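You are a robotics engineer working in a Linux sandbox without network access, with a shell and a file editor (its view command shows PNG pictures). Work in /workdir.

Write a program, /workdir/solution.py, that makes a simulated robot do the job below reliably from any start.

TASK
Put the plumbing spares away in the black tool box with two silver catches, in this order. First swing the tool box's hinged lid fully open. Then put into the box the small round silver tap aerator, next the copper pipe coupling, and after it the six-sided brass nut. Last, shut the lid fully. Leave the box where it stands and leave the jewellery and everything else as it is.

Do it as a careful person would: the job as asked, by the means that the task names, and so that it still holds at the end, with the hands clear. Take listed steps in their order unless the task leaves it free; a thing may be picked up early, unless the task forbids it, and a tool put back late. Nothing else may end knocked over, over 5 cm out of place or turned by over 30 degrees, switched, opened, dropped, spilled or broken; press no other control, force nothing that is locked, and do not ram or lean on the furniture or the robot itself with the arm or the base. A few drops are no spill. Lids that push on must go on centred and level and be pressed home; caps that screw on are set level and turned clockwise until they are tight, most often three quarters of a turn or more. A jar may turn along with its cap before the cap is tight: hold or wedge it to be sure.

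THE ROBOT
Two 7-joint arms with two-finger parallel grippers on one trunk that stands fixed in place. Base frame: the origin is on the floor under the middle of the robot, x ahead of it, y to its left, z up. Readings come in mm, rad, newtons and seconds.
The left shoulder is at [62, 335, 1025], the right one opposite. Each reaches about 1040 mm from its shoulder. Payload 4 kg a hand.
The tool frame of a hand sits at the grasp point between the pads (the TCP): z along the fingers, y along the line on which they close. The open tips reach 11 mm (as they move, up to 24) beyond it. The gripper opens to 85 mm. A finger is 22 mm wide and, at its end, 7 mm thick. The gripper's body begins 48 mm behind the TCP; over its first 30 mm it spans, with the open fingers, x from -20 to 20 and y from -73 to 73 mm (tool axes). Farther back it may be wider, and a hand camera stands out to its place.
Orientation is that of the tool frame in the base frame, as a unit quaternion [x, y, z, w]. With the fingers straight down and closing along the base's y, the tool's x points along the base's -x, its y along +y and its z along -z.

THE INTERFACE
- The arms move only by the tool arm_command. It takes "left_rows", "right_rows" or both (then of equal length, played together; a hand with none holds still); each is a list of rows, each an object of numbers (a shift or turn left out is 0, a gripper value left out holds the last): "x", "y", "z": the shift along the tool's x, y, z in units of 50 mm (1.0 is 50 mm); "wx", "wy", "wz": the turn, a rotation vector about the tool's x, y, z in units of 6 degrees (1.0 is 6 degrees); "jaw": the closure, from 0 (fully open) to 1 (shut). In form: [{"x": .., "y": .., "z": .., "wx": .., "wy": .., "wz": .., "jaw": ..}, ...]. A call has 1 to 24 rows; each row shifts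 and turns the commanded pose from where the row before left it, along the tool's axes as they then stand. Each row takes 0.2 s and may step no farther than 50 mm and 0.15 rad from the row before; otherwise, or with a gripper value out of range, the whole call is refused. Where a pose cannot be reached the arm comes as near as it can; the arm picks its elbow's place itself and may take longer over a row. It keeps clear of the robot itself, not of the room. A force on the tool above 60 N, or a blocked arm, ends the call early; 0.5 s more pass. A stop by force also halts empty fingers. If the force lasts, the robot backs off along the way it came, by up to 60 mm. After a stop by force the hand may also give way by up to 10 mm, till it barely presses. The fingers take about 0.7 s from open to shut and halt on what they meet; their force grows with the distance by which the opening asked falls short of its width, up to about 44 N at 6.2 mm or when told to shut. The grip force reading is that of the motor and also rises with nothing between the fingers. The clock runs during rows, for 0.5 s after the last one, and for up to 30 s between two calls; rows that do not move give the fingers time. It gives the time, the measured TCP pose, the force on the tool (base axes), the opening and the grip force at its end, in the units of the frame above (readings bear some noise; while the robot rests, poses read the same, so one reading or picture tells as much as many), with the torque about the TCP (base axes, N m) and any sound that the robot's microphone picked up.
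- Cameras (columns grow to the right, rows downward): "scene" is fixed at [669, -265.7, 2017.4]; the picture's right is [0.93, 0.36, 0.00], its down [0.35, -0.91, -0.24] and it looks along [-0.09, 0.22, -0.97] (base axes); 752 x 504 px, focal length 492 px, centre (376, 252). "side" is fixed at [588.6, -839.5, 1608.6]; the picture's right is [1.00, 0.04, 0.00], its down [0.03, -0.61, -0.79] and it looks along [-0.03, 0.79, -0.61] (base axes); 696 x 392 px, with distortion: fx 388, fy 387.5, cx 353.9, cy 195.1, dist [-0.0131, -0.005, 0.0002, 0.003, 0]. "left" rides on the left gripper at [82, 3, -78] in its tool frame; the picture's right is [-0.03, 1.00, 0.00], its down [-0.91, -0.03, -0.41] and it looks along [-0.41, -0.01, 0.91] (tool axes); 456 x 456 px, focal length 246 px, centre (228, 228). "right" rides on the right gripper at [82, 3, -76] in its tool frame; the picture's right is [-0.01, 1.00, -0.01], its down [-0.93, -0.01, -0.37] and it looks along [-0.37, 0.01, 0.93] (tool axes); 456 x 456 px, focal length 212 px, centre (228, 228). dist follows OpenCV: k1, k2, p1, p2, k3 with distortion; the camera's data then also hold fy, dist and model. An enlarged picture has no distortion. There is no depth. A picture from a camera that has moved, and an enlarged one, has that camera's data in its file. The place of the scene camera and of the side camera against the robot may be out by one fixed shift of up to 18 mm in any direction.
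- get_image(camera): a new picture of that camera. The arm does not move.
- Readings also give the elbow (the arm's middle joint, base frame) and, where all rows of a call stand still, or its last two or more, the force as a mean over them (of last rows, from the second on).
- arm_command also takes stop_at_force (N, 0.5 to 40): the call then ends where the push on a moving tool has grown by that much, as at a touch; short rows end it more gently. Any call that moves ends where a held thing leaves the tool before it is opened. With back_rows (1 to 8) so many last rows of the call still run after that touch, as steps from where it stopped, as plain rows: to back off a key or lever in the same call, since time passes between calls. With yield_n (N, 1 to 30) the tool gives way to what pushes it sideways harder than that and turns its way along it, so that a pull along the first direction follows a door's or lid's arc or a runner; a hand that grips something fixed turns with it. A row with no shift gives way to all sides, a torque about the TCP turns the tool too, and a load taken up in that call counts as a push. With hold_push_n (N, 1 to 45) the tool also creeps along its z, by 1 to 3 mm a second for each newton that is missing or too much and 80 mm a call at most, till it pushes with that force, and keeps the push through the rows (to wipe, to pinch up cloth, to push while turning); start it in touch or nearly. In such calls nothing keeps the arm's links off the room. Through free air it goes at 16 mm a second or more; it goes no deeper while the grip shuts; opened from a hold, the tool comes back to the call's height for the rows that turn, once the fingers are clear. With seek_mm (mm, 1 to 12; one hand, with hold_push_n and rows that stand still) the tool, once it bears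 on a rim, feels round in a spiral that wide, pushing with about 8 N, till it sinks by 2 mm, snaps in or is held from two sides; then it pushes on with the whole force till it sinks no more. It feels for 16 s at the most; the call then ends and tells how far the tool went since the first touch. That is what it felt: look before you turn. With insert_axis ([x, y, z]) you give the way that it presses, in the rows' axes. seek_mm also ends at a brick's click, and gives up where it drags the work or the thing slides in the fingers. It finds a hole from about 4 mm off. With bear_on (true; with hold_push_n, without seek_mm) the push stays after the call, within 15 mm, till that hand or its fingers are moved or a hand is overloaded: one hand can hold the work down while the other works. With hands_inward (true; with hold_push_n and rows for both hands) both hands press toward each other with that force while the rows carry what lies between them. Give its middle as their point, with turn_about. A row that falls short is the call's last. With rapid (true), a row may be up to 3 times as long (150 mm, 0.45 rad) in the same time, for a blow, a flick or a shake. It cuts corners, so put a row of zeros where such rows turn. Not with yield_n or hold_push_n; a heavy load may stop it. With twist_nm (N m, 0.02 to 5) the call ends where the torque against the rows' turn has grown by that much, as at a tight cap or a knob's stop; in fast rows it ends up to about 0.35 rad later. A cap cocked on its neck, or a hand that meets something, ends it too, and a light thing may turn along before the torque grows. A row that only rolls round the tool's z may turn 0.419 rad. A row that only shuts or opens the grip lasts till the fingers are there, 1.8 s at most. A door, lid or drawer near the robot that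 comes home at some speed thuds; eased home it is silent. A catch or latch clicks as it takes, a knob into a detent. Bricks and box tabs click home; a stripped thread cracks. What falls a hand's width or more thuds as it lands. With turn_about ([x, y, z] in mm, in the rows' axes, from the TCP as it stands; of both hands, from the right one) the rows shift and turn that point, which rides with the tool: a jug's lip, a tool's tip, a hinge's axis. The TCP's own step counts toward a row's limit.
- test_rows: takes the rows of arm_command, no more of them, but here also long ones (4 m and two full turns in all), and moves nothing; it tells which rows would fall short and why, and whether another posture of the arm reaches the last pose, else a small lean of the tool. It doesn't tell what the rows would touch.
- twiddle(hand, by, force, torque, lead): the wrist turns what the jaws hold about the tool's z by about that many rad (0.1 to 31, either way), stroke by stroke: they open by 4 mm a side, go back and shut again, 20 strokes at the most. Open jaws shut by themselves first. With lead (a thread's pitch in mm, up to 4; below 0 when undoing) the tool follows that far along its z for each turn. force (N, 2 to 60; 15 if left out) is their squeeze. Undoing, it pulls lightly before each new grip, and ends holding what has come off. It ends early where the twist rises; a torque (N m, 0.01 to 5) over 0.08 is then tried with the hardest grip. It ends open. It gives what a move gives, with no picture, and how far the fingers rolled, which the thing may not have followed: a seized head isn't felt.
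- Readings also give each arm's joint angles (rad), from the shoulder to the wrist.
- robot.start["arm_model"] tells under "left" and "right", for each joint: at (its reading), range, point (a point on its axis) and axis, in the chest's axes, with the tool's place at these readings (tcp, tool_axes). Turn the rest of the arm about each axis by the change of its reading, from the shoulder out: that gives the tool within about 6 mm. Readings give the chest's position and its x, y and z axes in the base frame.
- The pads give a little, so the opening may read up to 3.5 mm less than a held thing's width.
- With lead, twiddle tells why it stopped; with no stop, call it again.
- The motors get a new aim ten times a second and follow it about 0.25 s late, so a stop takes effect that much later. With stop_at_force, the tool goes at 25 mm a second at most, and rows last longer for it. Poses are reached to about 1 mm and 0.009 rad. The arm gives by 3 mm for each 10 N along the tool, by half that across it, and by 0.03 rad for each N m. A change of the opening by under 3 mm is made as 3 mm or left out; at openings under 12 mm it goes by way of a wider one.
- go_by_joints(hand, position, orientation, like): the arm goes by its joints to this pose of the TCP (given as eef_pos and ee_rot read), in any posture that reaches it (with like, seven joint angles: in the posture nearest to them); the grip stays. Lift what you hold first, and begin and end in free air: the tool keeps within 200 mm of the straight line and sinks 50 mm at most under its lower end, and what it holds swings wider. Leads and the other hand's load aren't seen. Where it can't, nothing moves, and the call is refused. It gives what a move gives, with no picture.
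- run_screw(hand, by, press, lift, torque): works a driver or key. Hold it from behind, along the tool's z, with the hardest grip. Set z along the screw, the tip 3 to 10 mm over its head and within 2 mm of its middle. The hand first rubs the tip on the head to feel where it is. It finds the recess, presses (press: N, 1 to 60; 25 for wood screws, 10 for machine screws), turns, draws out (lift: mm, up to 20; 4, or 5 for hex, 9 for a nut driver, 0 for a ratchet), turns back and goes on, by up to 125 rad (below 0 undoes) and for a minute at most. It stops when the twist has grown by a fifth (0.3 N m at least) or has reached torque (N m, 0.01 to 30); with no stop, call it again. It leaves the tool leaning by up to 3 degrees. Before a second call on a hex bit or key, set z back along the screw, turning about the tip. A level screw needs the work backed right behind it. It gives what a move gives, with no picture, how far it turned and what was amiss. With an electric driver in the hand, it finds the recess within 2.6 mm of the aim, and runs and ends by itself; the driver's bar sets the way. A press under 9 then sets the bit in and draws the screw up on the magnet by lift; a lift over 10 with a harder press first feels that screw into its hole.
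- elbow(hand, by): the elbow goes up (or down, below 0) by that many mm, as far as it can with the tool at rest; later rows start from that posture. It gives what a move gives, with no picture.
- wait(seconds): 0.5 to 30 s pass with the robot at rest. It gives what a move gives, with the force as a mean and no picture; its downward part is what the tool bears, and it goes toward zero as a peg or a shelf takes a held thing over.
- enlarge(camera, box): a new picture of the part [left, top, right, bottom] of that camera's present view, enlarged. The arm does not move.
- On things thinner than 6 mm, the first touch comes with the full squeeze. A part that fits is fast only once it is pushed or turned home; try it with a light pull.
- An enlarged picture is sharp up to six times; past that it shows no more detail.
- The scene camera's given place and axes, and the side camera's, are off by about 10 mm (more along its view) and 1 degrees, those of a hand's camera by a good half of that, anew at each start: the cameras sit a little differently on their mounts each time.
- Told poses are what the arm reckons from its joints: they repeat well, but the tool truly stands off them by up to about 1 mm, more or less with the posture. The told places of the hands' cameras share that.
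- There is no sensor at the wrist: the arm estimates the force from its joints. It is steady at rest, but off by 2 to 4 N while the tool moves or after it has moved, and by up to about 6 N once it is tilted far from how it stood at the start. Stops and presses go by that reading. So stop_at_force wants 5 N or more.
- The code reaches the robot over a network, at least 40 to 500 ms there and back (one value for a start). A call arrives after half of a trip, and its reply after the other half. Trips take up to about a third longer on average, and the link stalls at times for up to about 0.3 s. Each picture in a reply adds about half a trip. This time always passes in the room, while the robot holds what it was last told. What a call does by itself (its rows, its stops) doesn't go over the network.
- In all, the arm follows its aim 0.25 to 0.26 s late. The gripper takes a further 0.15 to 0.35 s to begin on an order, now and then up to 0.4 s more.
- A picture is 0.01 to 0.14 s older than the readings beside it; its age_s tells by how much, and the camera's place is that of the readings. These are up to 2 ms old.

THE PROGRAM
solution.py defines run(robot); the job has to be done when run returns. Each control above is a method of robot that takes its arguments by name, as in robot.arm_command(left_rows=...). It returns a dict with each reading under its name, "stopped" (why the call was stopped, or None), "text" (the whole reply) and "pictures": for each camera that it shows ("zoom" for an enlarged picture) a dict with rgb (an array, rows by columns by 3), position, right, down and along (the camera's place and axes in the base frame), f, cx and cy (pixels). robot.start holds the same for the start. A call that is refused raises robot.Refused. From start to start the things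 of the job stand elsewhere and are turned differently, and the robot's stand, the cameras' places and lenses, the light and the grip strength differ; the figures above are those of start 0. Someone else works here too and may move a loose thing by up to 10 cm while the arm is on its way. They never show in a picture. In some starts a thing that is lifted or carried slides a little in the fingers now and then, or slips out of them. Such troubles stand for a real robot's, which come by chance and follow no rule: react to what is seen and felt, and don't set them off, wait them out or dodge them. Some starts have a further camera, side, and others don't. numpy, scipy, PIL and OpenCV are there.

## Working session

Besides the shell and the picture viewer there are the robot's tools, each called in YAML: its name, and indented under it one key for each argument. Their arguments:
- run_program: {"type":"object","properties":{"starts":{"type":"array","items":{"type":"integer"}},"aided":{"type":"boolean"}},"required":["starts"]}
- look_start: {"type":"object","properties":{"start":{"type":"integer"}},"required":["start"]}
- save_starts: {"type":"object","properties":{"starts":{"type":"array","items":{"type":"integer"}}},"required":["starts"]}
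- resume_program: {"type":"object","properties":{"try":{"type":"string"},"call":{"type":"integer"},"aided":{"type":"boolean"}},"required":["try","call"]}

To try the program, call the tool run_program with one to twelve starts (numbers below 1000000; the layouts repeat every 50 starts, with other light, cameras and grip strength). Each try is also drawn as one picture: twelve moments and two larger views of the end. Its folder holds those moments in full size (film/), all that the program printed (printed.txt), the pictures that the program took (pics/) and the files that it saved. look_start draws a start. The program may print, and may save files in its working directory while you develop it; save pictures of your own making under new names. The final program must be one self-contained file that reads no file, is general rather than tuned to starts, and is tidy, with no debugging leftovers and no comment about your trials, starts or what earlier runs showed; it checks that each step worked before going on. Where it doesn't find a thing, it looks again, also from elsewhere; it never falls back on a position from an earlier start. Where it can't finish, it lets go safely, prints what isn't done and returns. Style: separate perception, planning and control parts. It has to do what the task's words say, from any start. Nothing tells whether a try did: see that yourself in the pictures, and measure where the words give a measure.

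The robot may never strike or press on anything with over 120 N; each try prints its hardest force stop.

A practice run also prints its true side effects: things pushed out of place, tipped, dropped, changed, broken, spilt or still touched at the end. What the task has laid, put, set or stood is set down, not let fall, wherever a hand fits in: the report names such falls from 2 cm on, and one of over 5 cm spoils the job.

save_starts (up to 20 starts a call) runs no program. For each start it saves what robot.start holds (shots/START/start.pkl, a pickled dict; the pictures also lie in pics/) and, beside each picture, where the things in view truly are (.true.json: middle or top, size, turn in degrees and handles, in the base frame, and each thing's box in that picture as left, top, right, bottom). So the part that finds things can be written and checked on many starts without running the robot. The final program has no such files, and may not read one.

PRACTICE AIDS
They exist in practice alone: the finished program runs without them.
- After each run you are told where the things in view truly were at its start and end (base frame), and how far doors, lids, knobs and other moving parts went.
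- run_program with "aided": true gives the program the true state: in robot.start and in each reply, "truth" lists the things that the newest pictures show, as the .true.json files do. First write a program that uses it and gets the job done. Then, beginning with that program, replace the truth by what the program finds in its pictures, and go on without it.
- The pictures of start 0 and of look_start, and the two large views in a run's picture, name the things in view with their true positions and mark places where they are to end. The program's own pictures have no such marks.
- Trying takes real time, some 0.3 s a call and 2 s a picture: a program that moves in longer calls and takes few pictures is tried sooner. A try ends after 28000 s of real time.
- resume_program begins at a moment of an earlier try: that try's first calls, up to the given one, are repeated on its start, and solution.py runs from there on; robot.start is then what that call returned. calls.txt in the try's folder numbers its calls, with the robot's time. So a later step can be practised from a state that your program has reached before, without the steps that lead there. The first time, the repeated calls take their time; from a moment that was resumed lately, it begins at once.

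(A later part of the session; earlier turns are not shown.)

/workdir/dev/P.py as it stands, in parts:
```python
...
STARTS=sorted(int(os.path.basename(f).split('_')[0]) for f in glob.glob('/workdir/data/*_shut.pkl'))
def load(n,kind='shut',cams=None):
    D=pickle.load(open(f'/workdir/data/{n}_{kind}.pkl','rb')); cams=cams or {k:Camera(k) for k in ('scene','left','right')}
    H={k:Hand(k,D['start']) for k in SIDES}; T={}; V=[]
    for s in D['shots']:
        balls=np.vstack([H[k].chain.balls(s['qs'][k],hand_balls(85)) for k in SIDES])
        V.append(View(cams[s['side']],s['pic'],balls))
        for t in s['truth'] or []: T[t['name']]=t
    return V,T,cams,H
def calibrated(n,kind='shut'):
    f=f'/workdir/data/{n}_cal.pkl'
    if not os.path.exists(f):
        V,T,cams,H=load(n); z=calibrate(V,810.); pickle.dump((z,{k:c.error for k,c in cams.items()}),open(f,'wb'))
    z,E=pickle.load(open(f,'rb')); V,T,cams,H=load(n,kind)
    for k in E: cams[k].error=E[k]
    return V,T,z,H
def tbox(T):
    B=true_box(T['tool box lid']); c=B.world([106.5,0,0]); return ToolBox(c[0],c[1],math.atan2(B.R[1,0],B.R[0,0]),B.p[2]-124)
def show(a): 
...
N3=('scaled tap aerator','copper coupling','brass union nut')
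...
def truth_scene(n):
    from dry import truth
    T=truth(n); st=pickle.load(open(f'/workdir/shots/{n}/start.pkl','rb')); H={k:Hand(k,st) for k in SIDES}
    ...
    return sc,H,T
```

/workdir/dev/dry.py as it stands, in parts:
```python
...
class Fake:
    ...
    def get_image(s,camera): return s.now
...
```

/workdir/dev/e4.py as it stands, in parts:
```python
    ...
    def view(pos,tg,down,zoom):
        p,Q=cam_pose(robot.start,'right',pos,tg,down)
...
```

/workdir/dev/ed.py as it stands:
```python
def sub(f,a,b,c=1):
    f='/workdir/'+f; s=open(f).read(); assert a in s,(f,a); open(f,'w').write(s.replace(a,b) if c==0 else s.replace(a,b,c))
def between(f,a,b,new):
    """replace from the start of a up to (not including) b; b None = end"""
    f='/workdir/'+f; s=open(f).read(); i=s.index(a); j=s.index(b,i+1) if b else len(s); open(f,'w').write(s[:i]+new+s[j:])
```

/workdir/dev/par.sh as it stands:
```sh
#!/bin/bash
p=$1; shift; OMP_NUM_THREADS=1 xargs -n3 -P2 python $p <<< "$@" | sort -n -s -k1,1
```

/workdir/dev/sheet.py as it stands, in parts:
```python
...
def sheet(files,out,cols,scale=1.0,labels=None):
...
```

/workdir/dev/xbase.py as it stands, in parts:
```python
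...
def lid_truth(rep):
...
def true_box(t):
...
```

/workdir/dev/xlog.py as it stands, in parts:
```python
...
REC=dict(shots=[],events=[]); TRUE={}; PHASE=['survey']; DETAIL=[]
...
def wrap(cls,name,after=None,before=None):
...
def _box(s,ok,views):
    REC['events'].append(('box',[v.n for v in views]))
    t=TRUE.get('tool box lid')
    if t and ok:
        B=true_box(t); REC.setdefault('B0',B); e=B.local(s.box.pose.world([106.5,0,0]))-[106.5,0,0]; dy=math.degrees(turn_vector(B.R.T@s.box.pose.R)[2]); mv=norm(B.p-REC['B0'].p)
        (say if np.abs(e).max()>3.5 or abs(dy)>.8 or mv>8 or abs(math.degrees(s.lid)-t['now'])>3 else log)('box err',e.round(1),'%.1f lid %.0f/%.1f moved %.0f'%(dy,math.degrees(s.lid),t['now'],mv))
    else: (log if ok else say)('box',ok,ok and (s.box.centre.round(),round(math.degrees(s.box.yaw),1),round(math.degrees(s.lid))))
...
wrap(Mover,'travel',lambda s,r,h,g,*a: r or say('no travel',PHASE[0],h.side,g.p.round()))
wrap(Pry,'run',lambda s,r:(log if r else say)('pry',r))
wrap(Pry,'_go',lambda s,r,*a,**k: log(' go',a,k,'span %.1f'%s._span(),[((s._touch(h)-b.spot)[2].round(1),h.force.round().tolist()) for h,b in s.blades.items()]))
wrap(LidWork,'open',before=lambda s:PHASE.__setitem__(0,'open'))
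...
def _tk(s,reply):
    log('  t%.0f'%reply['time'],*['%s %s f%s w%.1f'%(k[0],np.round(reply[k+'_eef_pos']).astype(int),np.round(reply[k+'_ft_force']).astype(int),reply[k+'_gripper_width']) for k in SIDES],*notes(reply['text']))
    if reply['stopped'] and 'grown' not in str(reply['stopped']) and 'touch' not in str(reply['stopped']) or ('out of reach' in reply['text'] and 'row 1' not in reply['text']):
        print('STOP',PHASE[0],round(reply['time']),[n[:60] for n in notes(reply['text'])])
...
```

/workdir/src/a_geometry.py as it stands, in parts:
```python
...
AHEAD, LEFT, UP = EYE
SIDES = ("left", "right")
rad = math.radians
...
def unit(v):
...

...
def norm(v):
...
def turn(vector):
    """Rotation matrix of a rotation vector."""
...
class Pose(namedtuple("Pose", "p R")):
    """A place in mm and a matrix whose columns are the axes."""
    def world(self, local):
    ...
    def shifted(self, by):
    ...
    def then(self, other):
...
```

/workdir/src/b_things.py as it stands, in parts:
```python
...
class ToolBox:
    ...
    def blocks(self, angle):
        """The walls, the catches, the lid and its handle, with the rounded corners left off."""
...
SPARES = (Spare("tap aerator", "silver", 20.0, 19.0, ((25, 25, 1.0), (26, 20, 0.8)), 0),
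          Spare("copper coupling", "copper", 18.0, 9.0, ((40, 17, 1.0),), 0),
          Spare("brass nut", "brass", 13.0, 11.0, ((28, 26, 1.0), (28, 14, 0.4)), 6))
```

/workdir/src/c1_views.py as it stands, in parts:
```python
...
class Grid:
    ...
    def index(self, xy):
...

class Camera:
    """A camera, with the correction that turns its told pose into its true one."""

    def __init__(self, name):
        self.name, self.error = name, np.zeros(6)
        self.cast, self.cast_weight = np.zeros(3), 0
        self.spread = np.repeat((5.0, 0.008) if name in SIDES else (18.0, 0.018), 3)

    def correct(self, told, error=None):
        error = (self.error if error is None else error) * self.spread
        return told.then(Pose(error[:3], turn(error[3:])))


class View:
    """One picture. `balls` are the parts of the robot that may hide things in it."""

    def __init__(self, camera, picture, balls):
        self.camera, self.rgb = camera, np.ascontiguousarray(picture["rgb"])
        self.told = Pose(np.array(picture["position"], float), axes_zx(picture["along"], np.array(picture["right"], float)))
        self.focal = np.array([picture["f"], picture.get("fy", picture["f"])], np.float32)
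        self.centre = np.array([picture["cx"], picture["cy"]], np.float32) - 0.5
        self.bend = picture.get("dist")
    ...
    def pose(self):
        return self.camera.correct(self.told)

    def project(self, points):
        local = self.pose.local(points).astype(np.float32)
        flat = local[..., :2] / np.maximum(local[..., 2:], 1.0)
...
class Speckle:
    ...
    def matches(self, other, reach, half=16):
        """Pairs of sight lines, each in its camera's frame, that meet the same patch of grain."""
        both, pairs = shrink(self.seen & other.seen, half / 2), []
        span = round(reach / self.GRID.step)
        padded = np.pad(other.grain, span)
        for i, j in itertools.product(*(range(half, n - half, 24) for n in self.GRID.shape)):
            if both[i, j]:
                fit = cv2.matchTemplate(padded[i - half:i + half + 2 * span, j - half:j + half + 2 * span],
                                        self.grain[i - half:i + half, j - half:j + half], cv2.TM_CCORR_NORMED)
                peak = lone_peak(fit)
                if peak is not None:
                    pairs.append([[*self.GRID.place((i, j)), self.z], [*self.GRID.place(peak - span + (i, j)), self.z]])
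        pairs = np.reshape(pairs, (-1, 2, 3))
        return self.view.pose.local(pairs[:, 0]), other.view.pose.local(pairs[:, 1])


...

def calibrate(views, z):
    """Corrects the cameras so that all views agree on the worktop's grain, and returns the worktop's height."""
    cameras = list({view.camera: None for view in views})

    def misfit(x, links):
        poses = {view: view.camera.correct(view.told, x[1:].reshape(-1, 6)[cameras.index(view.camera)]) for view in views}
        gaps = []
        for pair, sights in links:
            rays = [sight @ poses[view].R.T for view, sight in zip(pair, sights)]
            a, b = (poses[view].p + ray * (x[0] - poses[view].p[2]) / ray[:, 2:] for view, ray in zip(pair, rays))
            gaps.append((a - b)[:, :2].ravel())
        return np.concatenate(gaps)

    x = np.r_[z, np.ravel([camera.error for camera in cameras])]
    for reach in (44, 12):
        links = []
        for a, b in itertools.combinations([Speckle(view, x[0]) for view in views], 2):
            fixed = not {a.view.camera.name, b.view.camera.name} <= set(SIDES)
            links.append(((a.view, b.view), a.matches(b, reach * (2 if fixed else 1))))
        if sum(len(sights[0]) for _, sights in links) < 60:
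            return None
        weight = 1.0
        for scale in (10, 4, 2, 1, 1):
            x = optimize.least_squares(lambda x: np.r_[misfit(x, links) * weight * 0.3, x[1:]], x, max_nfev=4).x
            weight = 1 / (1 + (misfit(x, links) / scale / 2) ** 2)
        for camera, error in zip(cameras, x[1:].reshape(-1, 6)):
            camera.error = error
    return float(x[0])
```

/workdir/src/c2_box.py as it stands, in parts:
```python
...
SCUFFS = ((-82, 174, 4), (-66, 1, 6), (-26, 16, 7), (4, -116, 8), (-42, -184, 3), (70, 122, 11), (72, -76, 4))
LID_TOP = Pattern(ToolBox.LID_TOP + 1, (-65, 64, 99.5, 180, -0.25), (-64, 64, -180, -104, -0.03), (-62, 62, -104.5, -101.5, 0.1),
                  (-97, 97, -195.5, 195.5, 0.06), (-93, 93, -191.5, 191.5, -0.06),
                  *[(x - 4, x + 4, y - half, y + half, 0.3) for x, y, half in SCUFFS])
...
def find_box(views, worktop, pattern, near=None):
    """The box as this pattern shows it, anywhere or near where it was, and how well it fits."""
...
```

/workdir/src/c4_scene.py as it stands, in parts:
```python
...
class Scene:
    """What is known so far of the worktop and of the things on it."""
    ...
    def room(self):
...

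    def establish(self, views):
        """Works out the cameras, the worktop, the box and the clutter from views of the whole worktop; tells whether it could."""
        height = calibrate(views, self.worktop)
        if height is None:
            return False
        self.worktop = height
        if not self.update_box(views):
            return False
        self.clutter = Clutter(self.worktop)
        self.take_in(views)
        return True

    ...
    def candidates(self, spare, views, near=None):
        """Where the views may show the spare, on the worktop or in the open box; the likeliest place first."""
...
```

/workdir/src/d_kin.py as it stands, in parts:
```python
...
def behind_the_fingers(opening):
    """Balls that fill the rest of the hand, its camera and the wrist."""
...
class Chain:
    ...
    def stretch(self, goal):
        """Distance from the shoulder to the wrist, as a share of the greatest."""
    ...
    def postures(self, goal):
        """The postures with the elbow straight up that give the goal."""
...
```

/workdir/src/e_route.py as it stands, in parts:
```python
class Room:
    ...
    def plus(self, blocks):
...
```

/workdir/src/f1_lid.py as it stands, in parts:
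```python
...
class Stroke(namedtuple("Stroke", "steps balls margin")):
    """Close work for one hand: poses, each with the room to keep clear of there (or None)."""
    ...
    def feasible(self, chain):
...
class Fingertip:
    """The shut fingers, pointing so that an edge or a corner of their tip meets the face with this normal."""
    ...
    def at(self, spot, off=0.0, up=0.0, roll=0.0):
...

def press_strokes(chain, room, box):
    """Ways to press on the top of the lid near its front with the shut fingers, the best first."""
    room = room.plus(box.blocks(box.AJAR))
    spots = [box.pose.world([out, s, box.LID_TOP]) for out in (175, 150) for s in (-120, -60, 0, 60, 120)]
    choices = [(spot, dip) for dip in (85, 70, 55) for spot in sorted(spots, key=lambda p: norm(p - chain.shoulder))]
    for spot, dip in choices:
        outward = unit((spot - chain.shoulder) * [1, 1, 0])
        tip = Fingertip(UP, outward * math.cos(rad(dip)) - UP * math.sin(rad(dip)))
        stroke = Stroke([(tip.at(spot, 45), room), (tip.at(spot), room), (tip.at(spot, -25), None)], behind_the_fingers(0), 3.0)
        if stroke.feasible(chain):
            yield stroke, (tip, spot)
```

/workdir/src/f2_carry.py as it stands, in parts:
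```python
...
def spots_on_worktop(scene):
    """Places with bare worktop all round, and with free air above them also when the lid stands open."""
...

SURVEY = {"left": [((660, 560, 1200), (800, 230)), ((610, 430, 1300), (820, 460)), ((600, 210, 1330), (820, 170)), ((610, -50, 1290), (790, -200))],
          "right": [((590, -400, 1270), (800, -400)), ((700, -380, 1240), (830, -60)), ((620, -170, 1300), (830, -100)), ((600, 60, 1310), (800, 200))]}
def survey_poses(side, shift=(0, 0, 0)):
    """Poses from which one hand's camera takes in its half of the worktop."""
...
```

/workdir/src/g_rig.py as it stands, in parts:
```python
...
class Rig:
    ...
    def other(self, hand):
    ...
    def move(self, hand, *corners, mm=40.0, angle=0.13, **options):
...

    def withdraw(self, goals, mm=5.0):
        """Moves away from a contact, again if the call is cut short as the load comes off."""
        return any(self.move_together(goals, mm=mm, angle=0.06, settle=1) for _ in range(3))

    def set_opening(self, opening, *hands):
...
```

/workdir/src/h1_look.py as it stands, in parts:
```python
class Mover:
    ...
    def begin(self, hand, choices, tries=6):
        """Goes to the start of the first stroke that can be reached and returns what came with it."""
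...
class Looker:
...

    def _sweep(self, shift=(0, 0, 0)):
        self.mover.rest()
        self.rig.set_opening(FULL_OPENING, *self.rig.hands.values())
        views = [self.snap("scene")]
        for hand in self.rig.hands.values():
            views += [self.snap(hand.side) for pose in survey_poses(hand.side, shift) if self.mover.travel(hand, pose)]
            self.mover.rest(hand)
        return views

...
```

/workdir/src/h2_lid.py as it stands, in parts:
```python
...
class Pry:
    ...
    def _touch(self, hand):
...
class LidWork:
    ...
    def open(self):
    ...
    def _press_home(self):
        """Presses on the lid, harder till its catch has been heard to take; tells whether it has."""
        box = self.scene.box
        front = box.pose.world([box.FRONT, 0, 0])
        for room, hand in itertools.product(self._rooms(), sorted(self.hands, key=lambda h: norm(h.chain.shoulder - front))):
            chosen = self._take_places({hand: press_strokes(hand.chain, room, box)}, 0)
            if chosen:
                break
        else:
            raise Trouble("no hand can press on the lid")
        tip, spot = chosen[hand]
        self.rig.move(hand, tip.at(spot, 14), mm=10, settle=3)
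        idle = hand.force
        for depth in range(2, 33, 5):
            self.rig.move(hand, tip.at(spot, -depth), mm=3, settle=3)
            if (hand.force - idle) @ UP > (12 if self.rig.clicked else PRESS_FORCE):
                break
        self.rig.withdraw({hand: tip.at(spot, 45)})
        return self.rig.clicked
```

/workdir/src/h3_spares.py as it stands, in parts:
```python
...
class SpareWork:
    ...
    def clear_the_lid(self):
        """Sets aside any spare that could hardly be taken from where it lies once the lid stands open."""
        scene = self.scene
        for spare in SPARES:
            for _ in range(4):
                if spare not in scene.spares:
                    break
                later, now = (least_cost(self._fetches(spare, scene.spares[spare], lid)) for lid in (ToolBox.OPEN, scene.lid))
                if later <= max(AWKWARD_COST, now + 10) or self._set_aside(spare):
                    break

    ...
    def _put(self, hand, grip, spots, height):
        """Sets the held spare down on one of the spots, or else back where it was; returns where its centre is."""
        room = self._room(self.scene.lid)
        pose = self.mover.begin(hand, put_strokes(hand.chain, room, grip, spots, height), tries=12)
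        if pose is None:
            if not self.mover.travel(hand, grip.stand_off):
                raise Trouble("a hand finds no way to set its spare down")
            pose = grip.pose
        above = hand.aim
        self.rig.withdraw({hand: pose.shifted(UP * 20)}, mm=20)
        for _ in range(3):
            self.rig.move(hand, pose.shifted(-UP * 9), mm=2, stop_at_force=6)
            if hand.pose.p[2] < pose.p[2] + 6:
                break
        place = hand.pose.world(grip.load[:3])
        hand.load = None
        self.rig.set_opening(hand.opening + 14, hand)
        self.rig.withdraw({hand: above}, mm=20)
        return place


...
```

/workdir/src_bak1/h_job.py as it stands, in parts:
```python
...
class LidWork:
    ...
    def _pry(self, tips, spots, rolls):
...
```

```bash
cd /workdir/runs; for s in 100 54; do grep -n -B4 -A3 "tool passed" 036_start$s/detail.txt | cut -c1-260; done; grep -B5 "take False" 036_start55/detail.txt | cut -c1-250;  grep -B8 "put at" 036_start100/detail.txt | sed 's/ l \[.*r \[/ r [/' | cut -c1-150 | tail -19; grep -h "put at\|cpu" 036*/detail.txt | tr '\n' ' '
```

```text
30-  t82 l [608 306 965] f[-1  2  0] w0.0 r [650  34 962] f[ 0 -3  0] w16.0
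31- go (7, 14) {'mm': 10} span 224.4 [(np.float64(14.7), [-1.0, 2.0, 0.0]), (np.float64(12.8), [0.0, -3.0, 0.0])]
32-  t84 l [609 296 965] f[-4  9  0] w0.0 r [649  46 964] f[ 0 -5  2] w16.0
33- go (-8, 14) {} span 202.8 [(np.float64(14.9), [-4.0, 9.0, 0.0]), (np.float64(13.7), [-1.0, -5.0, 2.0])]
34:  t87 l [611 298 943] f[0 1 0] w0.0 r [651  44 943] f[-1 -3  2] w16.0 stopped in row 11 (right hand): the force on the tool passed its limit at 60 N (the readings are fro
35-  t89 l [611 298 943] f[ 0 11 10] w0.0 r [649  44 944] f[  0 -10  10] w16.0
36- go (-8, -12) {} span 205.6 [(np.float64(-6.9), [-0.0, 11.0, 9.0]), (np.float64(-6.3), [0.0, -10.0, 10.0])]
37-  t91 l [611 298 943] f[-4 21  4] w0.0 r [651  44 944] f[  1 -19   4] w16.3
30-  t77 l [620 306 952] f[ 1 -1 -2] w0.0 r [639  34 952] f[-1 -5 -1] w16.0
31- go (7, 14) {'mm': 10} span 221.5 [(np.float64(14.1), [1.0, -1.0, -2.0]), (np.float64(14.5), [-1.0, -4.0, -1.0])]
32-  t79 l [621 296 951] f[ 1  8 -1] w0.0 r [639  42 952] f[ -4 -15   2] w16.4
33- go (-8, 14) {} span 204.5 [(np.float64(13.5), [1.0, 8.0, -1.0]), (np.float64(14.9), [-5.0, -15.0, 2.0])]
34:  t81 l [622 296 944] f[1 1 0] w0.0 r [642  41 944] f[-2 -4  0] w16.0 stopped in row 7 (right hand): the force on the tool passed its limit at 60 N (the readings are from
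35-  t84 l [622 296 924] f[-1  5 -3] w0.0 r [642  41 943] f[ -4 -17  22] w16.4
36- go (-8, -12) {} span 205.4 [(np.float64(-13.5), [-1.0, 5.0, -1.0]), (np.float64(6.3), [-4.0, -17.0, 22.0])]
37-  t86 l [623 297 924] f[-3 17  1] w0.0 r [643  43 945] f[ -2 -24   2] w16.4
  t194 l [ 351  640 1250] f[ 0 -1 -2] w40.3 r [ 674 -218  867] f[1 2 0] w38.0
  t197 l [ 351  640 1250] f[ 0 -1 -2] w40.3 r [ 674 -217  829] f[ 1  1 -1] w38.0
  t199 l [ 351  640 1250] f[ 0 -1 -2] w40.3 r [ 674 -217  829] f[ 1  1 -1] w0.0
  t201 l [ 351  640 1250] f[ 0 -1 -2] w40.3 r [ 674 -217  829] f[ 1  1 -1] w38.0
  t203 l [ 351  640 1250] f[ 0 -1 -2] w40.3 r [ 674 -218  904] f[1 1 0] w38.0
take False 38.0
take True 17.6
  t266 r [ 648  130 1012] f[ 0 -2  2] w17.6
  t269 r [766 220 867] f[-1 -2  0] w17.6
  t271 r [766 220 856] f[ 1 -3  2] w17.6 stopped in row 9 (right hand): the force on the tool changed by as much as was asked; the commanded 
  t273 r [766 220 856] f[ 1 -3  2] w17.6 stopped in row 5 (right hand): the force on the tool changed by as much as was asked; the commanded 
  t275 r [766 221 856] f[ 1 -3  2] w17.6 stopped in row 5 (right hand): the force on the tool changed by as much as was asked; the commanded 
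  t276 r [766 221 856] f[ 0 -3  1] w32.0
  t279 r [ 649  128 1012] f[ 0 -1 -1] w32.0
put at floor 12.8
--
take True 28.2
  t296 r [ 704  232 1009] f[ 0 -2  1] w28.2
  t298 r [704 233 864] f[ 0 -2  0] w28.2
  t301 r [704 232 850] f[ 0 -2  1] w28.2 stopped in row 12 (right hand): the force on the tool changed by as much as was asked; the commanded
  t303 r [705 233 850] f[ 0 -2  2] w28.2 stopped in row 5 (right hand): the force on the tool changed by as much as was asked; the commanded 
  t304 r [704 233 850] f[ 1 -2  1] w28.2 stopped in row 5 (right hand): the force on the tool changed by as much as was asked; the commanded 
  t306 r [704 233 850] f[ 0 -2  1] w42.9
  t308 r [ 704  233 1008] f[ 0 -2  2] w42.2
put at floor 10.8
put at floor 2.7 put at floor 12.8 put at floor 10.8 cpu 15 s, 32 pictures put at floor 11.0 put at floor 7.3 put at floor 7.9 cpu 13 s, 26 pictures put at floor 4.8 put at floor 10.2 put at floor 4.0 cpu 12 s, 29 pictures put at floor 4.1 put at floor 6.2 put at floor 2.8 cpu 11 s, 26 pictures 
```

```bash
cd /workdir/runs; for s in 55 100; do grep -E "cand ling|carry cop|take|SEARCH" 036_start$s/detail.txt | cut -c1-200; done; grep -h "^cand" 036_start{61,54}/detail.txt; grep -h -A1 "go (-2\|^pry\|^between\|^by handle" 036_start55/detail.txt | sed 's/np.float64//g' | cut -c1-160
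```

```text
cand ling [6, 7] [('5.68', [0.7, -0.2], '41x17')] 9.2
take True 26.1
carry copper coupling [('right', 2, 0, 18, 38)]
cand ling [14] [('0.96', [-2.0, -0.3], '41x16')] 9.2
take False 38.0
SEARCH copper coupling [ 674.4 -217.5]
cand ling [15, 16] [('1.80', [0.7, -1.1], '41x16')] 9.2
carry copper coupling [('right', 8, -12, 17, 37)]
cand ling [17] [('0.42', [-1.7, 0.4], '44x17')] 9.2
take True 19.1
cand ling [18] [('0.70', [-0.3, -0.4], '44x18')] 13.2
take True 28.1
cand ling [6, 7] [('6.24', [1.6, -2.9], '40x17'), ('0.30', [87.1, -201.9], '39x20')] 2.3
take True 25.0
carry copper coupling [('right', 4, 24, 17, 37)]
cand ling [14] [('0.98', [-1.7, -2.1], '41x16')] 2.3
take False 36.8
SEARCH copper coupling [ 647.7 -201.4]
cand ling [15, 16] [('1.83', [0.1, -3.2], '39x16')] 2.3
carry copper coupling [('right', 3, 24, 16, 36)]
cand ling [17] [('0.94', [-1.6, -1.5], '41x17')] 2.3
take False 35.8
SEARCH copper coupling [ 649.1 -202.8]
cand ling [18, 19] [('1.89', [0.4, -3.8], '40x16')] 2.3
carry copper coupling [('right', 2, 12, 16, 36)]
cand ling [20] [('0.96', [-1.3, -2.5], '40x16')] 2.3
take True 17.6
cand ling [21] [('0.59', [3.2, -2.7], '44x17')] 6.3
take True 28.2
  t361 l [ 735  190 1026] f[-3  2  2] w41.6 r [ 351 -641 1249] f[-1 -2 -1] w42.9 left hand out of reach, approached as far as the arm can: row 1 (row 1: the arm can't take that pose
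cand ator [6, 7] [('5.24', [-1.6, 0.5], '25x24'), ('1.10', [100.6, -242.6], '25x20')] 9.1
cand ling [6, 7] [('2.21', [1.1, 0.5], '38x17')] 8.1
cand  nut [6, 7] [('3.20', [0.1, 0.2], '27x26')] 5.1
cand ator [12] [('1.00', [-0.2, 0.3], '24x24'), ('0.28', [14.4, -42.5], '23x17')] 9.1
cand ator [13] [('1.00', [-1.9, -0.2], '24x24')] 13.1
cand ling [14] [('0.30', [1.5, 0.1], '43x17')] 8.1
cand ling [15] [('0.71', [-1.1, -0.2], '44x18')] 12.1
cand  nut [16] [('0.73', [0.5, 0.6], '27x26')] 5.1
cand  nut [17] [('0.91', [-0.3, -0.7], '25x26'), ('0.31', [12.5, -53.0], '26x15')] 9.1
cand ator [6, 7] [('4.69', [-0.0, 0.4], '25x24'), ('0.68', [-142.6, 92.4], '25x17')] 15.6
cand ling [6, 7] [('6.42', [0.5, 0.8], '40x17'), ('0.38', [-122.9, -441.9], '41x20')] 15.6
cand  nut [6, 7] [('5.11', [0.5, -0.2], '25x24'), ('0.37', [212.8, 93.3], '30x15')] 12.6
cand ator [12] [('0.97', [-2.4, -0.5], '25x24')] 15.6
cand ator [13] [('0.93', [-1.3, -0.4], '26x25')] 19.6
cand ling [14] [('0.90', [0.3, 0.2], '42x17')] 15.6
cand ling [15] [('0.90', [-1.1, 0.6], '42x18')] 19.6
cand  nut [16] [('0.87', [-1.3, 2.9], '28x26')] 12.6
cand  nut [17] [('0.88', [-4.9, 2.9], '26x27')] 16.6
pry True
  t105 l [534 463 942] f[ 2  0 -1] w0.0 r [532 -38 942] f[ 1  2 -1] w0.0
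--
between hands 0.0
  t132 l [ 350  638 1250] f[1 0 0] w0.0 r [ 777  -40 1078] f[ 1  1 -2] w0.0
--
between hands 0.0
  t341 l [ 479  966 1212] f[-3  0  3] w0.0 r [556 -39 940] f[ 1 -1  0] w0.0
```

```bash
cd /workdir/dev && cat >> P.py <<'E'
def rec(d):
    d=sorted(glob.glob(f'/workdir/runs/*{d}' if '_' in str(d) else f'/workdir/runs/*_start{d}'))[-1]
    R=pickle.load(open(d+'/rec.pkl','rb')); R['dir']=d; R['cams']={k:Camera(k) for k in ('scene','left','right')}
    R['V']=[View(R['cams'][s['side']],s['pic'],s['balls']) for s in R['shots']]; R['T']=[{t['name']:t for t in s['truth']} for s in R['shots']]
    return R
E
cat > /tmp/v.py <<'E'
import sys; sys.path.insert(0,'/workdir/dev')
from P import *
ims=[]
for n,L in ((55,(14,15,17,18)),(100,(14,17,20,21))):
    R=rec(n); print([(R['T'][i]['copper coupling']['centre'],R['T'][i]['copper coupling']['yaw']) for i in L]); ims+=[R['V'][i].rgb[:,:,::-1] for i in L]
sheet(ims,'/workdir/view/s.png',4,0.8)
E
python /tmp/v.py; grep -B6 -A1 "take False" ../runs/036_start100/detail.txt | sed 's/ l \[.*r \[/ r [/' | cut -c1-150; grep -B5 "take True 19" ../runs/036_start55/detail.txt | sed 's/ l \[.*r \[/ r [/' | cut -c1-150
```

```text
[([677.0, -217.0, 812.0], 179.0), ([687.0, -289.0, 812.0], 149.0), ([687.0, -289.0, 812.0], 149.0), ([614.0, 129.0, 816.0], -141.0)]
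[([663.0, -232.0, 821.0], 115.0), ([670.0, -231.0, 821.0], 122.0), ([679.0, -228.0, 821.0], 125.0), ([786.0, 241.0, 825.0], -144.0)]
cand ling [14] [('0.98', [-1.7, -2.1], '41x16')] 2.3
  t207 r [ 654 -216  882] f[-2  0 -1] w36.5
  t209 r [ 660 -230  848] f[ 0  1 -1] w36.5
  t211 r [ 661 -228  856] f[-2  0  8] w0.0
  t214 r [ 661 -228  855] f[ 2 -1  0] w36.8
  t215 r [ 648 -201  917] f[0 0 0] w36.8
take False 36.8
SEARCH copper coupling [ 647.7 -201.4]
--
cand ling [17] [('0.94', [-1.6, -1.5], '41x17')] 2.3
  t230 r [ 657 -216  882] f[-1  0  1] w36.8
  t233 r [ 666 -229  848] f[ 0 -1 -1] w36.8
  t235 r [ 668 -227  856] f[0 0 8] w0.0
  t237 r [ 668 -227  856] f[ 0 -1 -1] w35.8
  t239 r [ 649 -203  917] f[ 0  1 -1] w35.8
take False 35.8
SEARCH copper coupling [ 649.1 -202.8]
cand ling [17] [('0.42', [-1.7, 0.4], '44x17')] 9.2
  t223 r [ 695 -293  869] f[0 1 0] w37.3
  t225 r [ 688 -290  831] f[ 0  1 -1] w37.3
  t227 r [ 688 -290  831] f[0 1 0] w19.1
  t229 r [ 701 -297  904] f[ 1  2 -2] w19.1
take True 19.1
```

View /workdir/view/s.png

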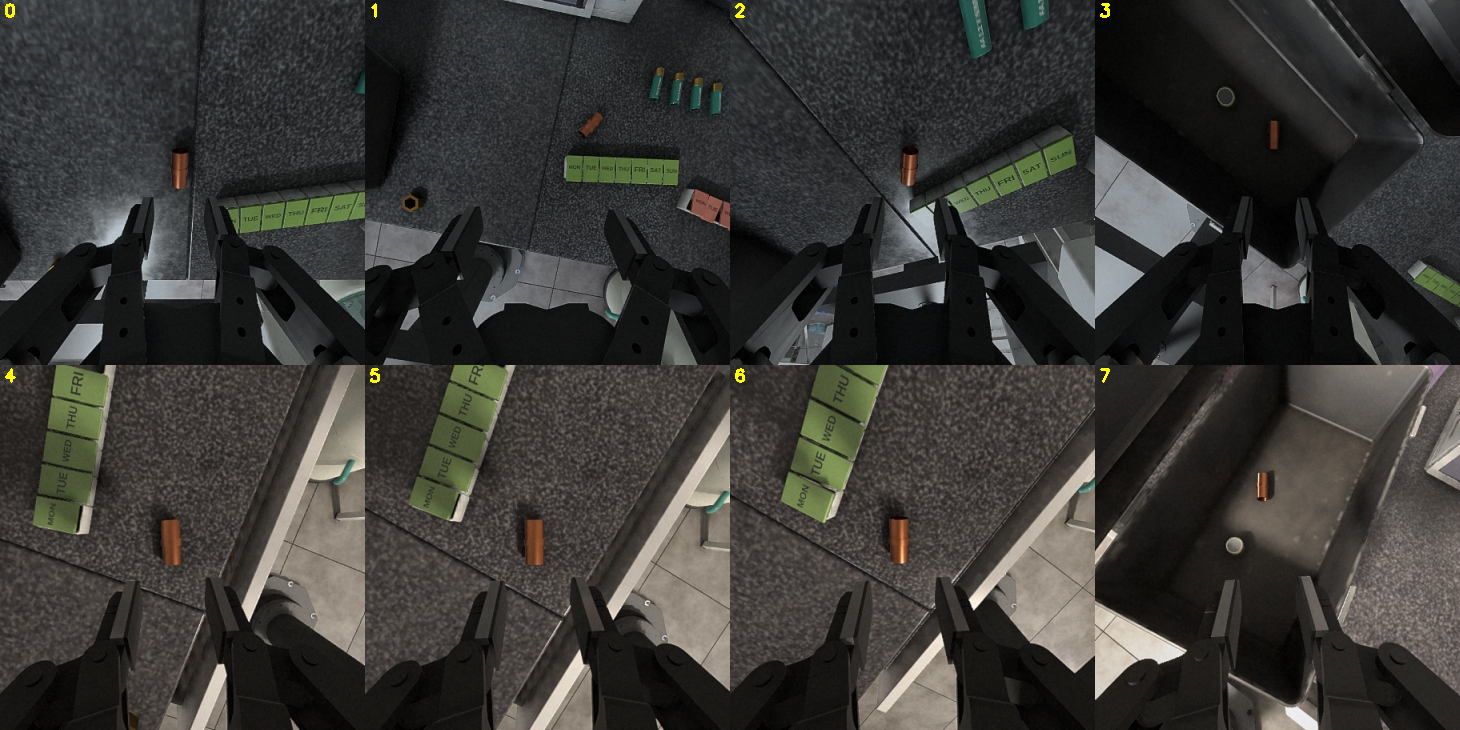

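```bash
cd /workdir/dev && cat > /tmp/e.py <<'E'
import sys; sys.path.insert(0,'/workdir/dev')
from ed import *
sub('src/c1_views.py','''def calibrate(views, z):
    """Corrects the cameras so that all views agree on the worktop's grain, and returns the worktop's height."""''','''def calibrate(views, z, doubt):
    """Corrects the cameras so that all views agree on the worktop's grain; returns its height, known as z within `doubt`, or None."""''')
sub('src/c1_views.py','weight * 0.3, x[1:]]','weight * 0.3, (x[0] - z) / doubt, x[1:]]')
between('src/c4_scene.py','    def establish','        if height is None','''    def establish(self, views, felt_height=None):
        """Works out the cameras, the worktop, the box and the clutter from views of the whole worktop; tells whether it could."""
        height = calibrate(views, self.worktop, 50.0) if felt_height is None else calibrate(views, felt_height, 0.02)
''')
sub('dev/P.py','calibrate(V,810.)','calibrate(V,810.,50)')
E
python /tmp/e.py; cat > /tmp/v.py <<'E'
import sys; sys.path.insert(0,'/workdir/dev')
from P import *
def rep(sc,V,T):
    B=true_box(T['tool box lid']); return '%s %s'%((sc.box.pose.world([106.5,0,0])-B.world([106.5,0,0])).round(1),[(sc.candidates(sp,V)[0].xy-T[k]['centre'][:2]).round(1).tolist() for sp,k in zip(SPARES,N3)])
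for n in (100,54,55,61):
    R=rec(n); I=R['events'][0][1]; V=[R['V'][i] for i in I]; T=R['T'][I[-1]]; sc=Scene(); sc.cameras=R['cams']
    sc.establish(V); a=rep(sc,V,T); print(n,a,[c.error.round(1).tolist() for c in sc.cameras.values()][1:]); sc.establish(V,T['tool box lid']['pivot'][2]-124); print('  ',rep(sc,V,T),[c.error.round(1).tolist() for c in sc.cameras.values()][1:])
sc,H,T=truth_scene(0)
for k in SIDES: print([(len(H[k].chain.postures(p)),round(H[k].chain.stretch(p),2)) for p in survey_poses(k)])
E
python /tmp/v.py
```

```text
100 [ 3.9 -1.7  6.7] [[-0.7, -1.7], [1.6, -2.9], [1.9, -2.3]] [[-0.4, -0.1, 0.8, -0.4, -0.1, 0.2], [0.2, -0.3, 0.6, -1.1, 0.6, -0.1]]
   [ 2.2 -1.   0. ] [[-1.5, -0.2], [0.7, -1.5], [0.8, -1.3]] [[-0.5, 0.2, 2.3, -0.3, -0.1, 0.0], [-0.1, -0.3, 2.0, -1.1, 0.6, -0.2]]
54 [ 0.6  1.2 -6.6] [[-0.0, 0.4], [0.5, 0.7], [0.5, -0.2]] [[0.4, -1.1, 0.4, 0.3, -1.2, -0.7], [-0.3, -0.8, -1.9, 0.7, -0.2, 0.5]]
   [ 4.1  0.5 -0. ] [[0.6, -1.3], [1.8, -0.4], [1.4, -1.1]] [[0.4, -1.4, -1.1, 0.2, -1.2, -0.5], [-0.0, -0.9, -3.4, 0.8, -0.2, 0.7]]
55 [ 2.5  0.  -0.2] [[-0.9, 0.9], [0.7, -0.2], [0.6, -1.0]] [[0.6, -0.0, 0.7, 0.8, -0.1, 0.4], [0.3, -0.3, -1.8, -0.3, -0.1, 0.5]]
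   [ 3.   0.5 -0. ] [[-0.9, 0.9], [0.6, -0.2], [0.7, -1.0]] [[0.6, -0.0, 0.7, 0.8, -0.1, 0.4], [0.3, -0.3, -1.9, -0.3, -0.1, 0.5]]
61 [1.7 0.2 0.9] [[-1.6, 0.5], [1.1, 0.5], [0.1, 0.2]] [[0.4, 0.0, -0.6, 1.8, -0.4, 1.8], [-0.3, -0.1, 0.0, 0.9, -0.1, -1.5]]
   [1.6 0.3 0. ] [[-1.7, 0.6], [1.1, 0.6], [0.1, 0.3]] [[0.3, 0.1, -0.4, 1.8, -0.4, 1.8], [-0.3, -0.1, 0.2, 0.9, -0.1, -1.6]]
[(0, 1.0), (1, 0.82), (1, 0.84), (1, 0.9)]
[(1, 0.76), (2, 0.95), (1, 0.83), (1, 0.91)]
```

```bash
cd /workdir/dev && cp ../src/c1_views.py /tmp/c1.bak && cat > /tmp/e.py <<'E'
import sys; sys.path.insert(0,'/workdir/dev')
from ed import *
between('src/c1_views.py','class Camera:','class View:','''class Camera:
    """A camera, with the errors of its told place, axes and focal length in units of their usual spread."""

    def __init__(self, name):
        self.name, self.error = name, np.zeros(7)
        self.cast, self.cast_weight = np.zeros(3), 0
        self.spread = np.array([12, 12, 20, 0.018, 0.018, 0.018, FS]) * (0.45 if name in SIDES else 1)

    def correct(self, told, error=None):
        """The true pose for a told one, and the factors that turn a told sight line into a true one."""
        error = (self.error if error is None else error) * self.spread
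        return told.then(Pose(error[:3], turn(error[3:6]))), np.array([1, 1, 1 + error[6]])


''')
sub('src/c1_views.py','''        return self.camera.correct(self.told)

    def project(self, points):
        local = self.pose.local(points).astype(np.float32)''','''        return self.camera.correct(self.told)[0]

    def sight_lines(self, points):
        pose, lens = self.camera.correct(self.told)
        return pose.local(points) / lens

    def project(self, points):
        local = self.sight_lines(points).astype(np.float32)''')
sub('src/c1_views.py','self.view.pose.local(pairs[:, 0]), other.view.pose.local(pairs[:, 1])','self.view.sight_lines(pairs[:, 0]), other.view.sight_lines(pairs[:, 1])')
between('src/c1_views.py','    def misfit','    x = np.r_[z','''    def ground(x, view, sights):
        pose, lens = view.camera.correct(view.told, x[1:].reshape(-1, 7)[cameras.index(view.camera)])
        rays = (sights * lens) @ pose.R.T
        return (pose.p + rays * (x[0] - pose.p[2]) / rays[:, 2:])[:, :2]

    def misfit(x, links):
        return np.concatenate([(ground(x, a, from_a) - ground(x, b, from_b)).ravel() for (a, b), (from_a, from_b) in links])

''')
sub('src/c1_views.py','x[1:].reshape(-1, 6)','x[1:].reshape(-1, 7)')
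sub('src/c1_views.py','    return float(x[0])','    RES.append(np.median(np.abs(misfit(x, links))))\n    return float(x[0])')
E
python /tmp/e.py; cat > /tmp/v.py <<'E'
import sys; sys.path.insert(0,'/workdir/dev')
import P
from P import *
P.RES=[]
def rep(sc,V,T):
    B=true_box(T['tool box lid']); return '%.2f %s %s'%(P.RES[-1],(sc.box.pose.world([106.5,0,0])-B.world([106.5,0,0])).round(1),np.mean([(sc.candidates(sp,V)[0].xy-T[k]['centre'][:2]) for sp,k in zip(SPARES,N3)],0).round(1))
for n in map(int,sys.argv[1:]):
  for P.FS in (1e-5,0.025):
    if n in STARTS: V,T,cams,H=load(n)
    else: R=rec(n); I=R['events'][0][1]; V=[R['V'][i] for i in I]; T=R['T'][I[-1]]; cams=R['cams']
    sc=Scene(); sc.cameras=cams
    sc.establish(V); a=rep(sc,V,T); sc.establish(V,T['tool box lid']['pivot'][2]-124); print(n,a,'|',rep(sc,V,T),[c.error[[2,6]].round(1).tolist() for c in sc.cameras.values()])
E
./par.sh /tmp/v.py 100 54 55 61 50 79
```

```text
50 0.12 [ 0.2  1.3 -1. ] [-1.   0.6] | 0.15 [ 0.4  1.1 -0. ] [-0.9  0.6] [[-0.1, -0.0], [0.5, 0.0], [-0.7, 0.0]]
50 0.13 [ 0.2  1.2 -1. ] [-1.   0.6] | 0.15 [ 0.3  1.  -0. ] [-0.9  0.6] [[0.1, -0.1], [0.5, 0.1], [-0.7, 0.0]]
54 0.11 [ 2.1  1.1 -5. ] [ 0.5 -0.1] | 0.11 [ 3.9  0.5 -0. ] [ 1.3 -0.9] [[-0.0, -0.0], [-0.6, -0.0], [-1.9, -0.0]]
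54 0.10 [ 2.2  1.1 -4.9] [ 0.6 -0.1] | 0.11 [ 4.1  0.4 -0. ] [ 1.3 -0.9] [[0.0, -0.0], [-0.2, -0.7], [-1.8, -0.2]]
55 0.09 [ 4.  -0.   1.3] [ 0.3 -0.3] | 0.09 [3.  0.5 0. ] [ 0.1 -0.1] [[1.1, 0.0], [0.4, 0.0], [-1.0, -0.0]]
55 0.09 [ 3.3 -0.   1. ] [ 0.3 -0.3] | 0.09 [3.1 0.3 0. ] [ 0.1 -0.1] [[0.6, 0.3], [0.1, 0.4], [-1.0, -0.1]]
61 0.15 [1.9 0.1 1.6] [-0.1  0.3] | 0.15 [1.5 0.3 0. ] [-0.2  0.5] [[0.1, -0.0], [-0.2, 0.0], [0.1, 0.0]]
61 0.15 [1.9 0.  1.8] [0.  0.3] | 0.15 [1.6 0.3 0. ] [-0.2  0.5] [[0.2, -0.1], [-0.3, 0.1], [0.1, 0.0]]
79 0.15 [-0.6  0.  -0.8] [-0.5  0.2] | 0.17 [-0.5 -0.1 -0. ] [-0.4  0.3] [[0.0, 0.0], [-0.3, -0.0], [-0.3, 0.0]]
79 0.15 [-0.6  0.  -0.8] [-0.5  0.2] | 0.17 [-0.5 -0.  -0. ] [-0.4  0.3] [[-0.2, 0.1], [-0.2, -0.1], [-0.4, 0.1]]
100 0.13 [ 3.4 -1.4  4.3] [ 0.5 -1.8] | 0.12 [ 2.2 -1.   0. ] [ 0. -1.] [[1.4, 0.0], [1.3, -0.0], [1.1, 0.0]]
100 0.13 [ 3.4 -1.4  4.1] [ 0.5 -1.8] | 0.12 [ 2.4 -0.9  0. ] [ 0. -1.] [[1.0, 0.3], [1.3, 0.0], [0.9, 0.3]]
```

```bash
cd /workdir/dev && cp /tmp/c1.bak ../src/c1_views.py && cat > /tmp/e.py <<'E'
import sys; sys.path.insert(0,'/workdir/dev')
from ed import *
sub('src/c1_views.py','np.repeat((5.0, 0.008) if name in SIDES else (18.0, 0.018), 3)','np.array([12, 12, 22, 0.018, 0.018, 0.018]) * (0.5 if name in SIDES else 1)')
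sub('src/c1_views.py','weight * 0.3','weight * WT')
E
python /tmp/e.py; cat > /tmp/v.py <<'E'
import sys; sys.path.insert(0,'/workdir/dev')
import P
from P import *
def be(b,T): return (b.pose.world([106.5,0,0])-true_box(T['tool box lid']).world([106.5,0,0])).round(1)
def rep(sc,V,T):
    return '%s %s'%(be(sc.box,T)[:2],np.mean([(sc.candidates(sp,V)[0].xy-T[k]['centre'][:2]) for sp,k in zip(SPARES,N3)],0).round(1))
for n in map(int,sys.argv[1:]):
  o=[]
  for P.WT in (0.3,1):
    if n in STARTS: V,T,cams,H=load(n)
    else: R=rec(n); I=R['events'][0][1]; V=[R['V'][i] for i in I]; T=R['T'][I[-1]]; cams=R['cams']
    sc=Scene(); sc.cameras=cams; z=T['tool box lid']['pivot'][2]-124
    z0=calibrate(V,810,50); sc.establish(V,z); o.append('%.1f '%(z0-z)+rep(sc,V,T))
  for LID_TOP.height in (52,55,58,61): b,f=find_box(V,z,LID_TOP,sc.box); o.append('%.2f%s'%(f,be(b,T)[:2]))
  LID_TOP.height=55
  print(n,' | '.join(o))
E
./par.sh /tmp/v.py 100 54 55 61 50 79 51 57 65 66
```

```text
50 -1.0 [0.4 1.1] [-0.9  0.6] | -1.0 [0.3 1.2] [-0.9  0.6] | 0.43[1.4 2.7] | 0.42[0.3 1.2] | 0.39[-0.7  0.4] | 0.35[-1.6  0.8]
51 -0.4 [-2.  -0.7] [-2.8  0.9] | -0.5 [-2.  -0.7] [-2.8  0.8] | 0.60[-0.7 -0.8] | 0.61[-2.  -0.7] | 0.51[-2.8 -1. ] | 0.38[-3.6 -1.9]
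54 -4.6 [3.9 0.6] [ 1.3 -1. ] | -3.3 [4.1 0.6] [ 1.3 -0.9] | 0.41[4.7 2.7] | 0.40[4.2 0.6] | 0.39[ 0.6 -0.5] | 0.38[ 0.3 -1.8]
55 1.6 [3.2 0. ] [ 0.1 -0.1] | 1.7 [ 2.5 -0. ] [ 0.1 -0.1] | 0.51[3.5 0.5] | 0.61[3.  0.5] | 0.58[3.  0.5] | 0.52[ 1.5 -0.6]
57 0.6 [0.9 1.3] [1.3 0. ] | 0.6 [1.  1.3] [1.3 0.1] | 0.38[1.2 4. ] | 0.50[1.  1.3] | 0.46[ 1. -0.] | 0.34[ 1.5 -2. ]
61 1.7 [1.5 0.3] [-0.2  0.5] | 2.1 [1.4 0.3] [-0.2  0.5] | 0.55[1.7 0.5] | 0.63[1.4 0.4] | 0.61[ 1.3 -0.1] | 0.52[ 1.1 -1. ]
65 -1.9 [1.3 0. ] [ 0.6 -0. ] | -1.9 [1.3 0. ] [ 0.6 -0.1] | 0.52[2.6 0.5] | 0.58[1.3 0. ] | 0.51[ 0.3 -0.2] | 0.37[-0.5 -0.6]
66 0.1 [-0.2 -0.4] [ 1.  -0.2] | 0.1 [-0.2 -0.4] [ 1.  -0.3] | 0.52[ 1.6 -0.8] | 0.58[-0.1 -0.4] | 0.53[-1.7 -0.4] | 0.44[-3.2 -0.4]
79 -0.7 [-0.5 -0.1] [-0.4  0.3] | -0.7 [-0.4 -0.1] [-0.5  0.2] | 0.70[0.8 0.2] | 0.72[-0.4 -0.1] | 0.64[-1.3 -0.5] | 0.52[-1.9 -1. ]
100 3.6 [ 2.2 -1. ] [ 0. -1.] | 0.3 [ 2.1 -1.1] [-0. -1.] | 0.49[2.7 0.9] | 0.48[ 2.1 -1.1] | 0.45[ 1.4 -2.6] | 0.40[ 0.7 -4.3]
```

```bash
cd /workdir/dev && cat > /tmp/e.py <<'E'
import sys; sys.path.insert(0,'/workdir/dev')
from ed import *
sub('src/c1_views.py','weight * WT','weight * 0.6')
sub('src/c2_box.py','ToolBox.LID_TOP + 1,','ToolBox.LID_TOP + 2,')
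sub('src/f2_carry.py','((660, 560, 1200), (800, 230))','((650, 540, 1200), (790, 280))')
between('src/f1_lid.py','def press_strokes',None,'''def press_strokes(chain, room, spots):
    """Ways to press down on one of the spots with the shut fingers, the best first."""
    for dip, spot in itertools.product((85, 70, 55), sorted(spots, key=lambda p: norm(p - chain.shoulder))):
        outward = unit((spot - chain.shoulder) * [1, 1, 0])
        tip = Fingertip(UP, outward * math.cos(rad(dip)) - UP * math.sin(rad(dip)))
        stroke = Stroke([(tip.at(spot, 45), room), (tip.at(spot), room), (tip.at(spot, -25), None)], behind_the_fingers(0), 8.0)
        if stroke.feasible(chain):
            yield stroke, (tip, spot)


''')
sub('src/h2_lid.py','press_strokes(hand.chain, room, box)','press_strokes(hand.chain, room.plus(box.blocks(box.AJAR)), spots)')
sub('src/h2_lid.py','''        front = box.pose.world([box.FRONT, 0, 0])
''','''        front = box.pose.world([box.FRONT, 0, 0])
        spots = [box.pose.world([out, along, box.LID_TOP]) for out in (175, 150) for along in range(-120, 121, 60)]
''')
sub('src/g_rig.py','''    def withdraw(''','''    def feel(self, hand, goal):
        """Moves gently toward the goal till the hand has been stopped twice at the same place; tells whether it was."""
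        for _ in range(5):
            before = hand.pose.p
            if self.move(hand, goal, mm=2, stop_at_force=6):
                return False
            if norm(hand.pose.p - before) < 1:
                break
        return True

    def withdraw(''')
between('src/h3_spares.py','''        for _ in range(3):
            self.rig.move(hand, pose.shifted(-UP''','        place = hand','''        self.rig.feel(hand, pose.shifted(-UP * 10))
''')
sub('src/h1_look.py','''        for spare in SPARES:
            if not self._pick_out''','''        self.scene.establish(views, self._feel_worktop())
        for spare in SPARES:
            if not self._pick_out''')
sub('src/h1_look.py','''    def _sweep(''','''    def _feel_worktop(self):
        """The worktop's height as a light touch on a bare spot gives it, or None."""
        for hand in self.rig.hands.values():
            self.rig.set_opening(0, hand)
            chosen = self.mover.begin(hand, press_strokes(hand.chain, self.scene.room(), spots_on_worktop(self.scene)))
            if chosen:
                tip, spot = chosen
                self.rig.move(hand, tip.at(spot, 18), mm=10, settle=2)
                height = hand.pose.world(tip.point)[2] if self.rig.feel(hand, tip.at(spot, -22)) else None
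                self.rig.withdraw({hand: tip.at(spot, 60)}, mm=20)
                return height
        return None

    def _sweep(''')
sub('dev/xlog.py',"'grown' not in str(reply['stopped']) and 'touch' not in str(reply['stopped'])","'as was asked' not in reply['text']")
sub('dev/xlog.py',"wrap(Pry,'run',lambda s,r:(log if r else say)('pry',r))","""def _pry(s,r):
    t=lid_truth(s.rig.robot.get_image(camera='scene')) if TRUE else None
    (log if r else say)('pry',r,t and (t['now'],REC['B0'].local(t['pivot']).round(1)))
wrap(Pry,'run',_pry)""")
sub('dev/xlog.py',"(s._touch(h)-b.spot)[2].round(1)","float((s._touch(h)-b.spot)[2].round(1))")
sub('dev/xlog.py',"np.abs(e).max()>3.5 or","np.abs(e[:2]).max()>5 or (abs(e[2])>2 and s.clutter) or")
E
python /tmp/e.py; ./mk.sh xlog
```

```text
(no output)
```

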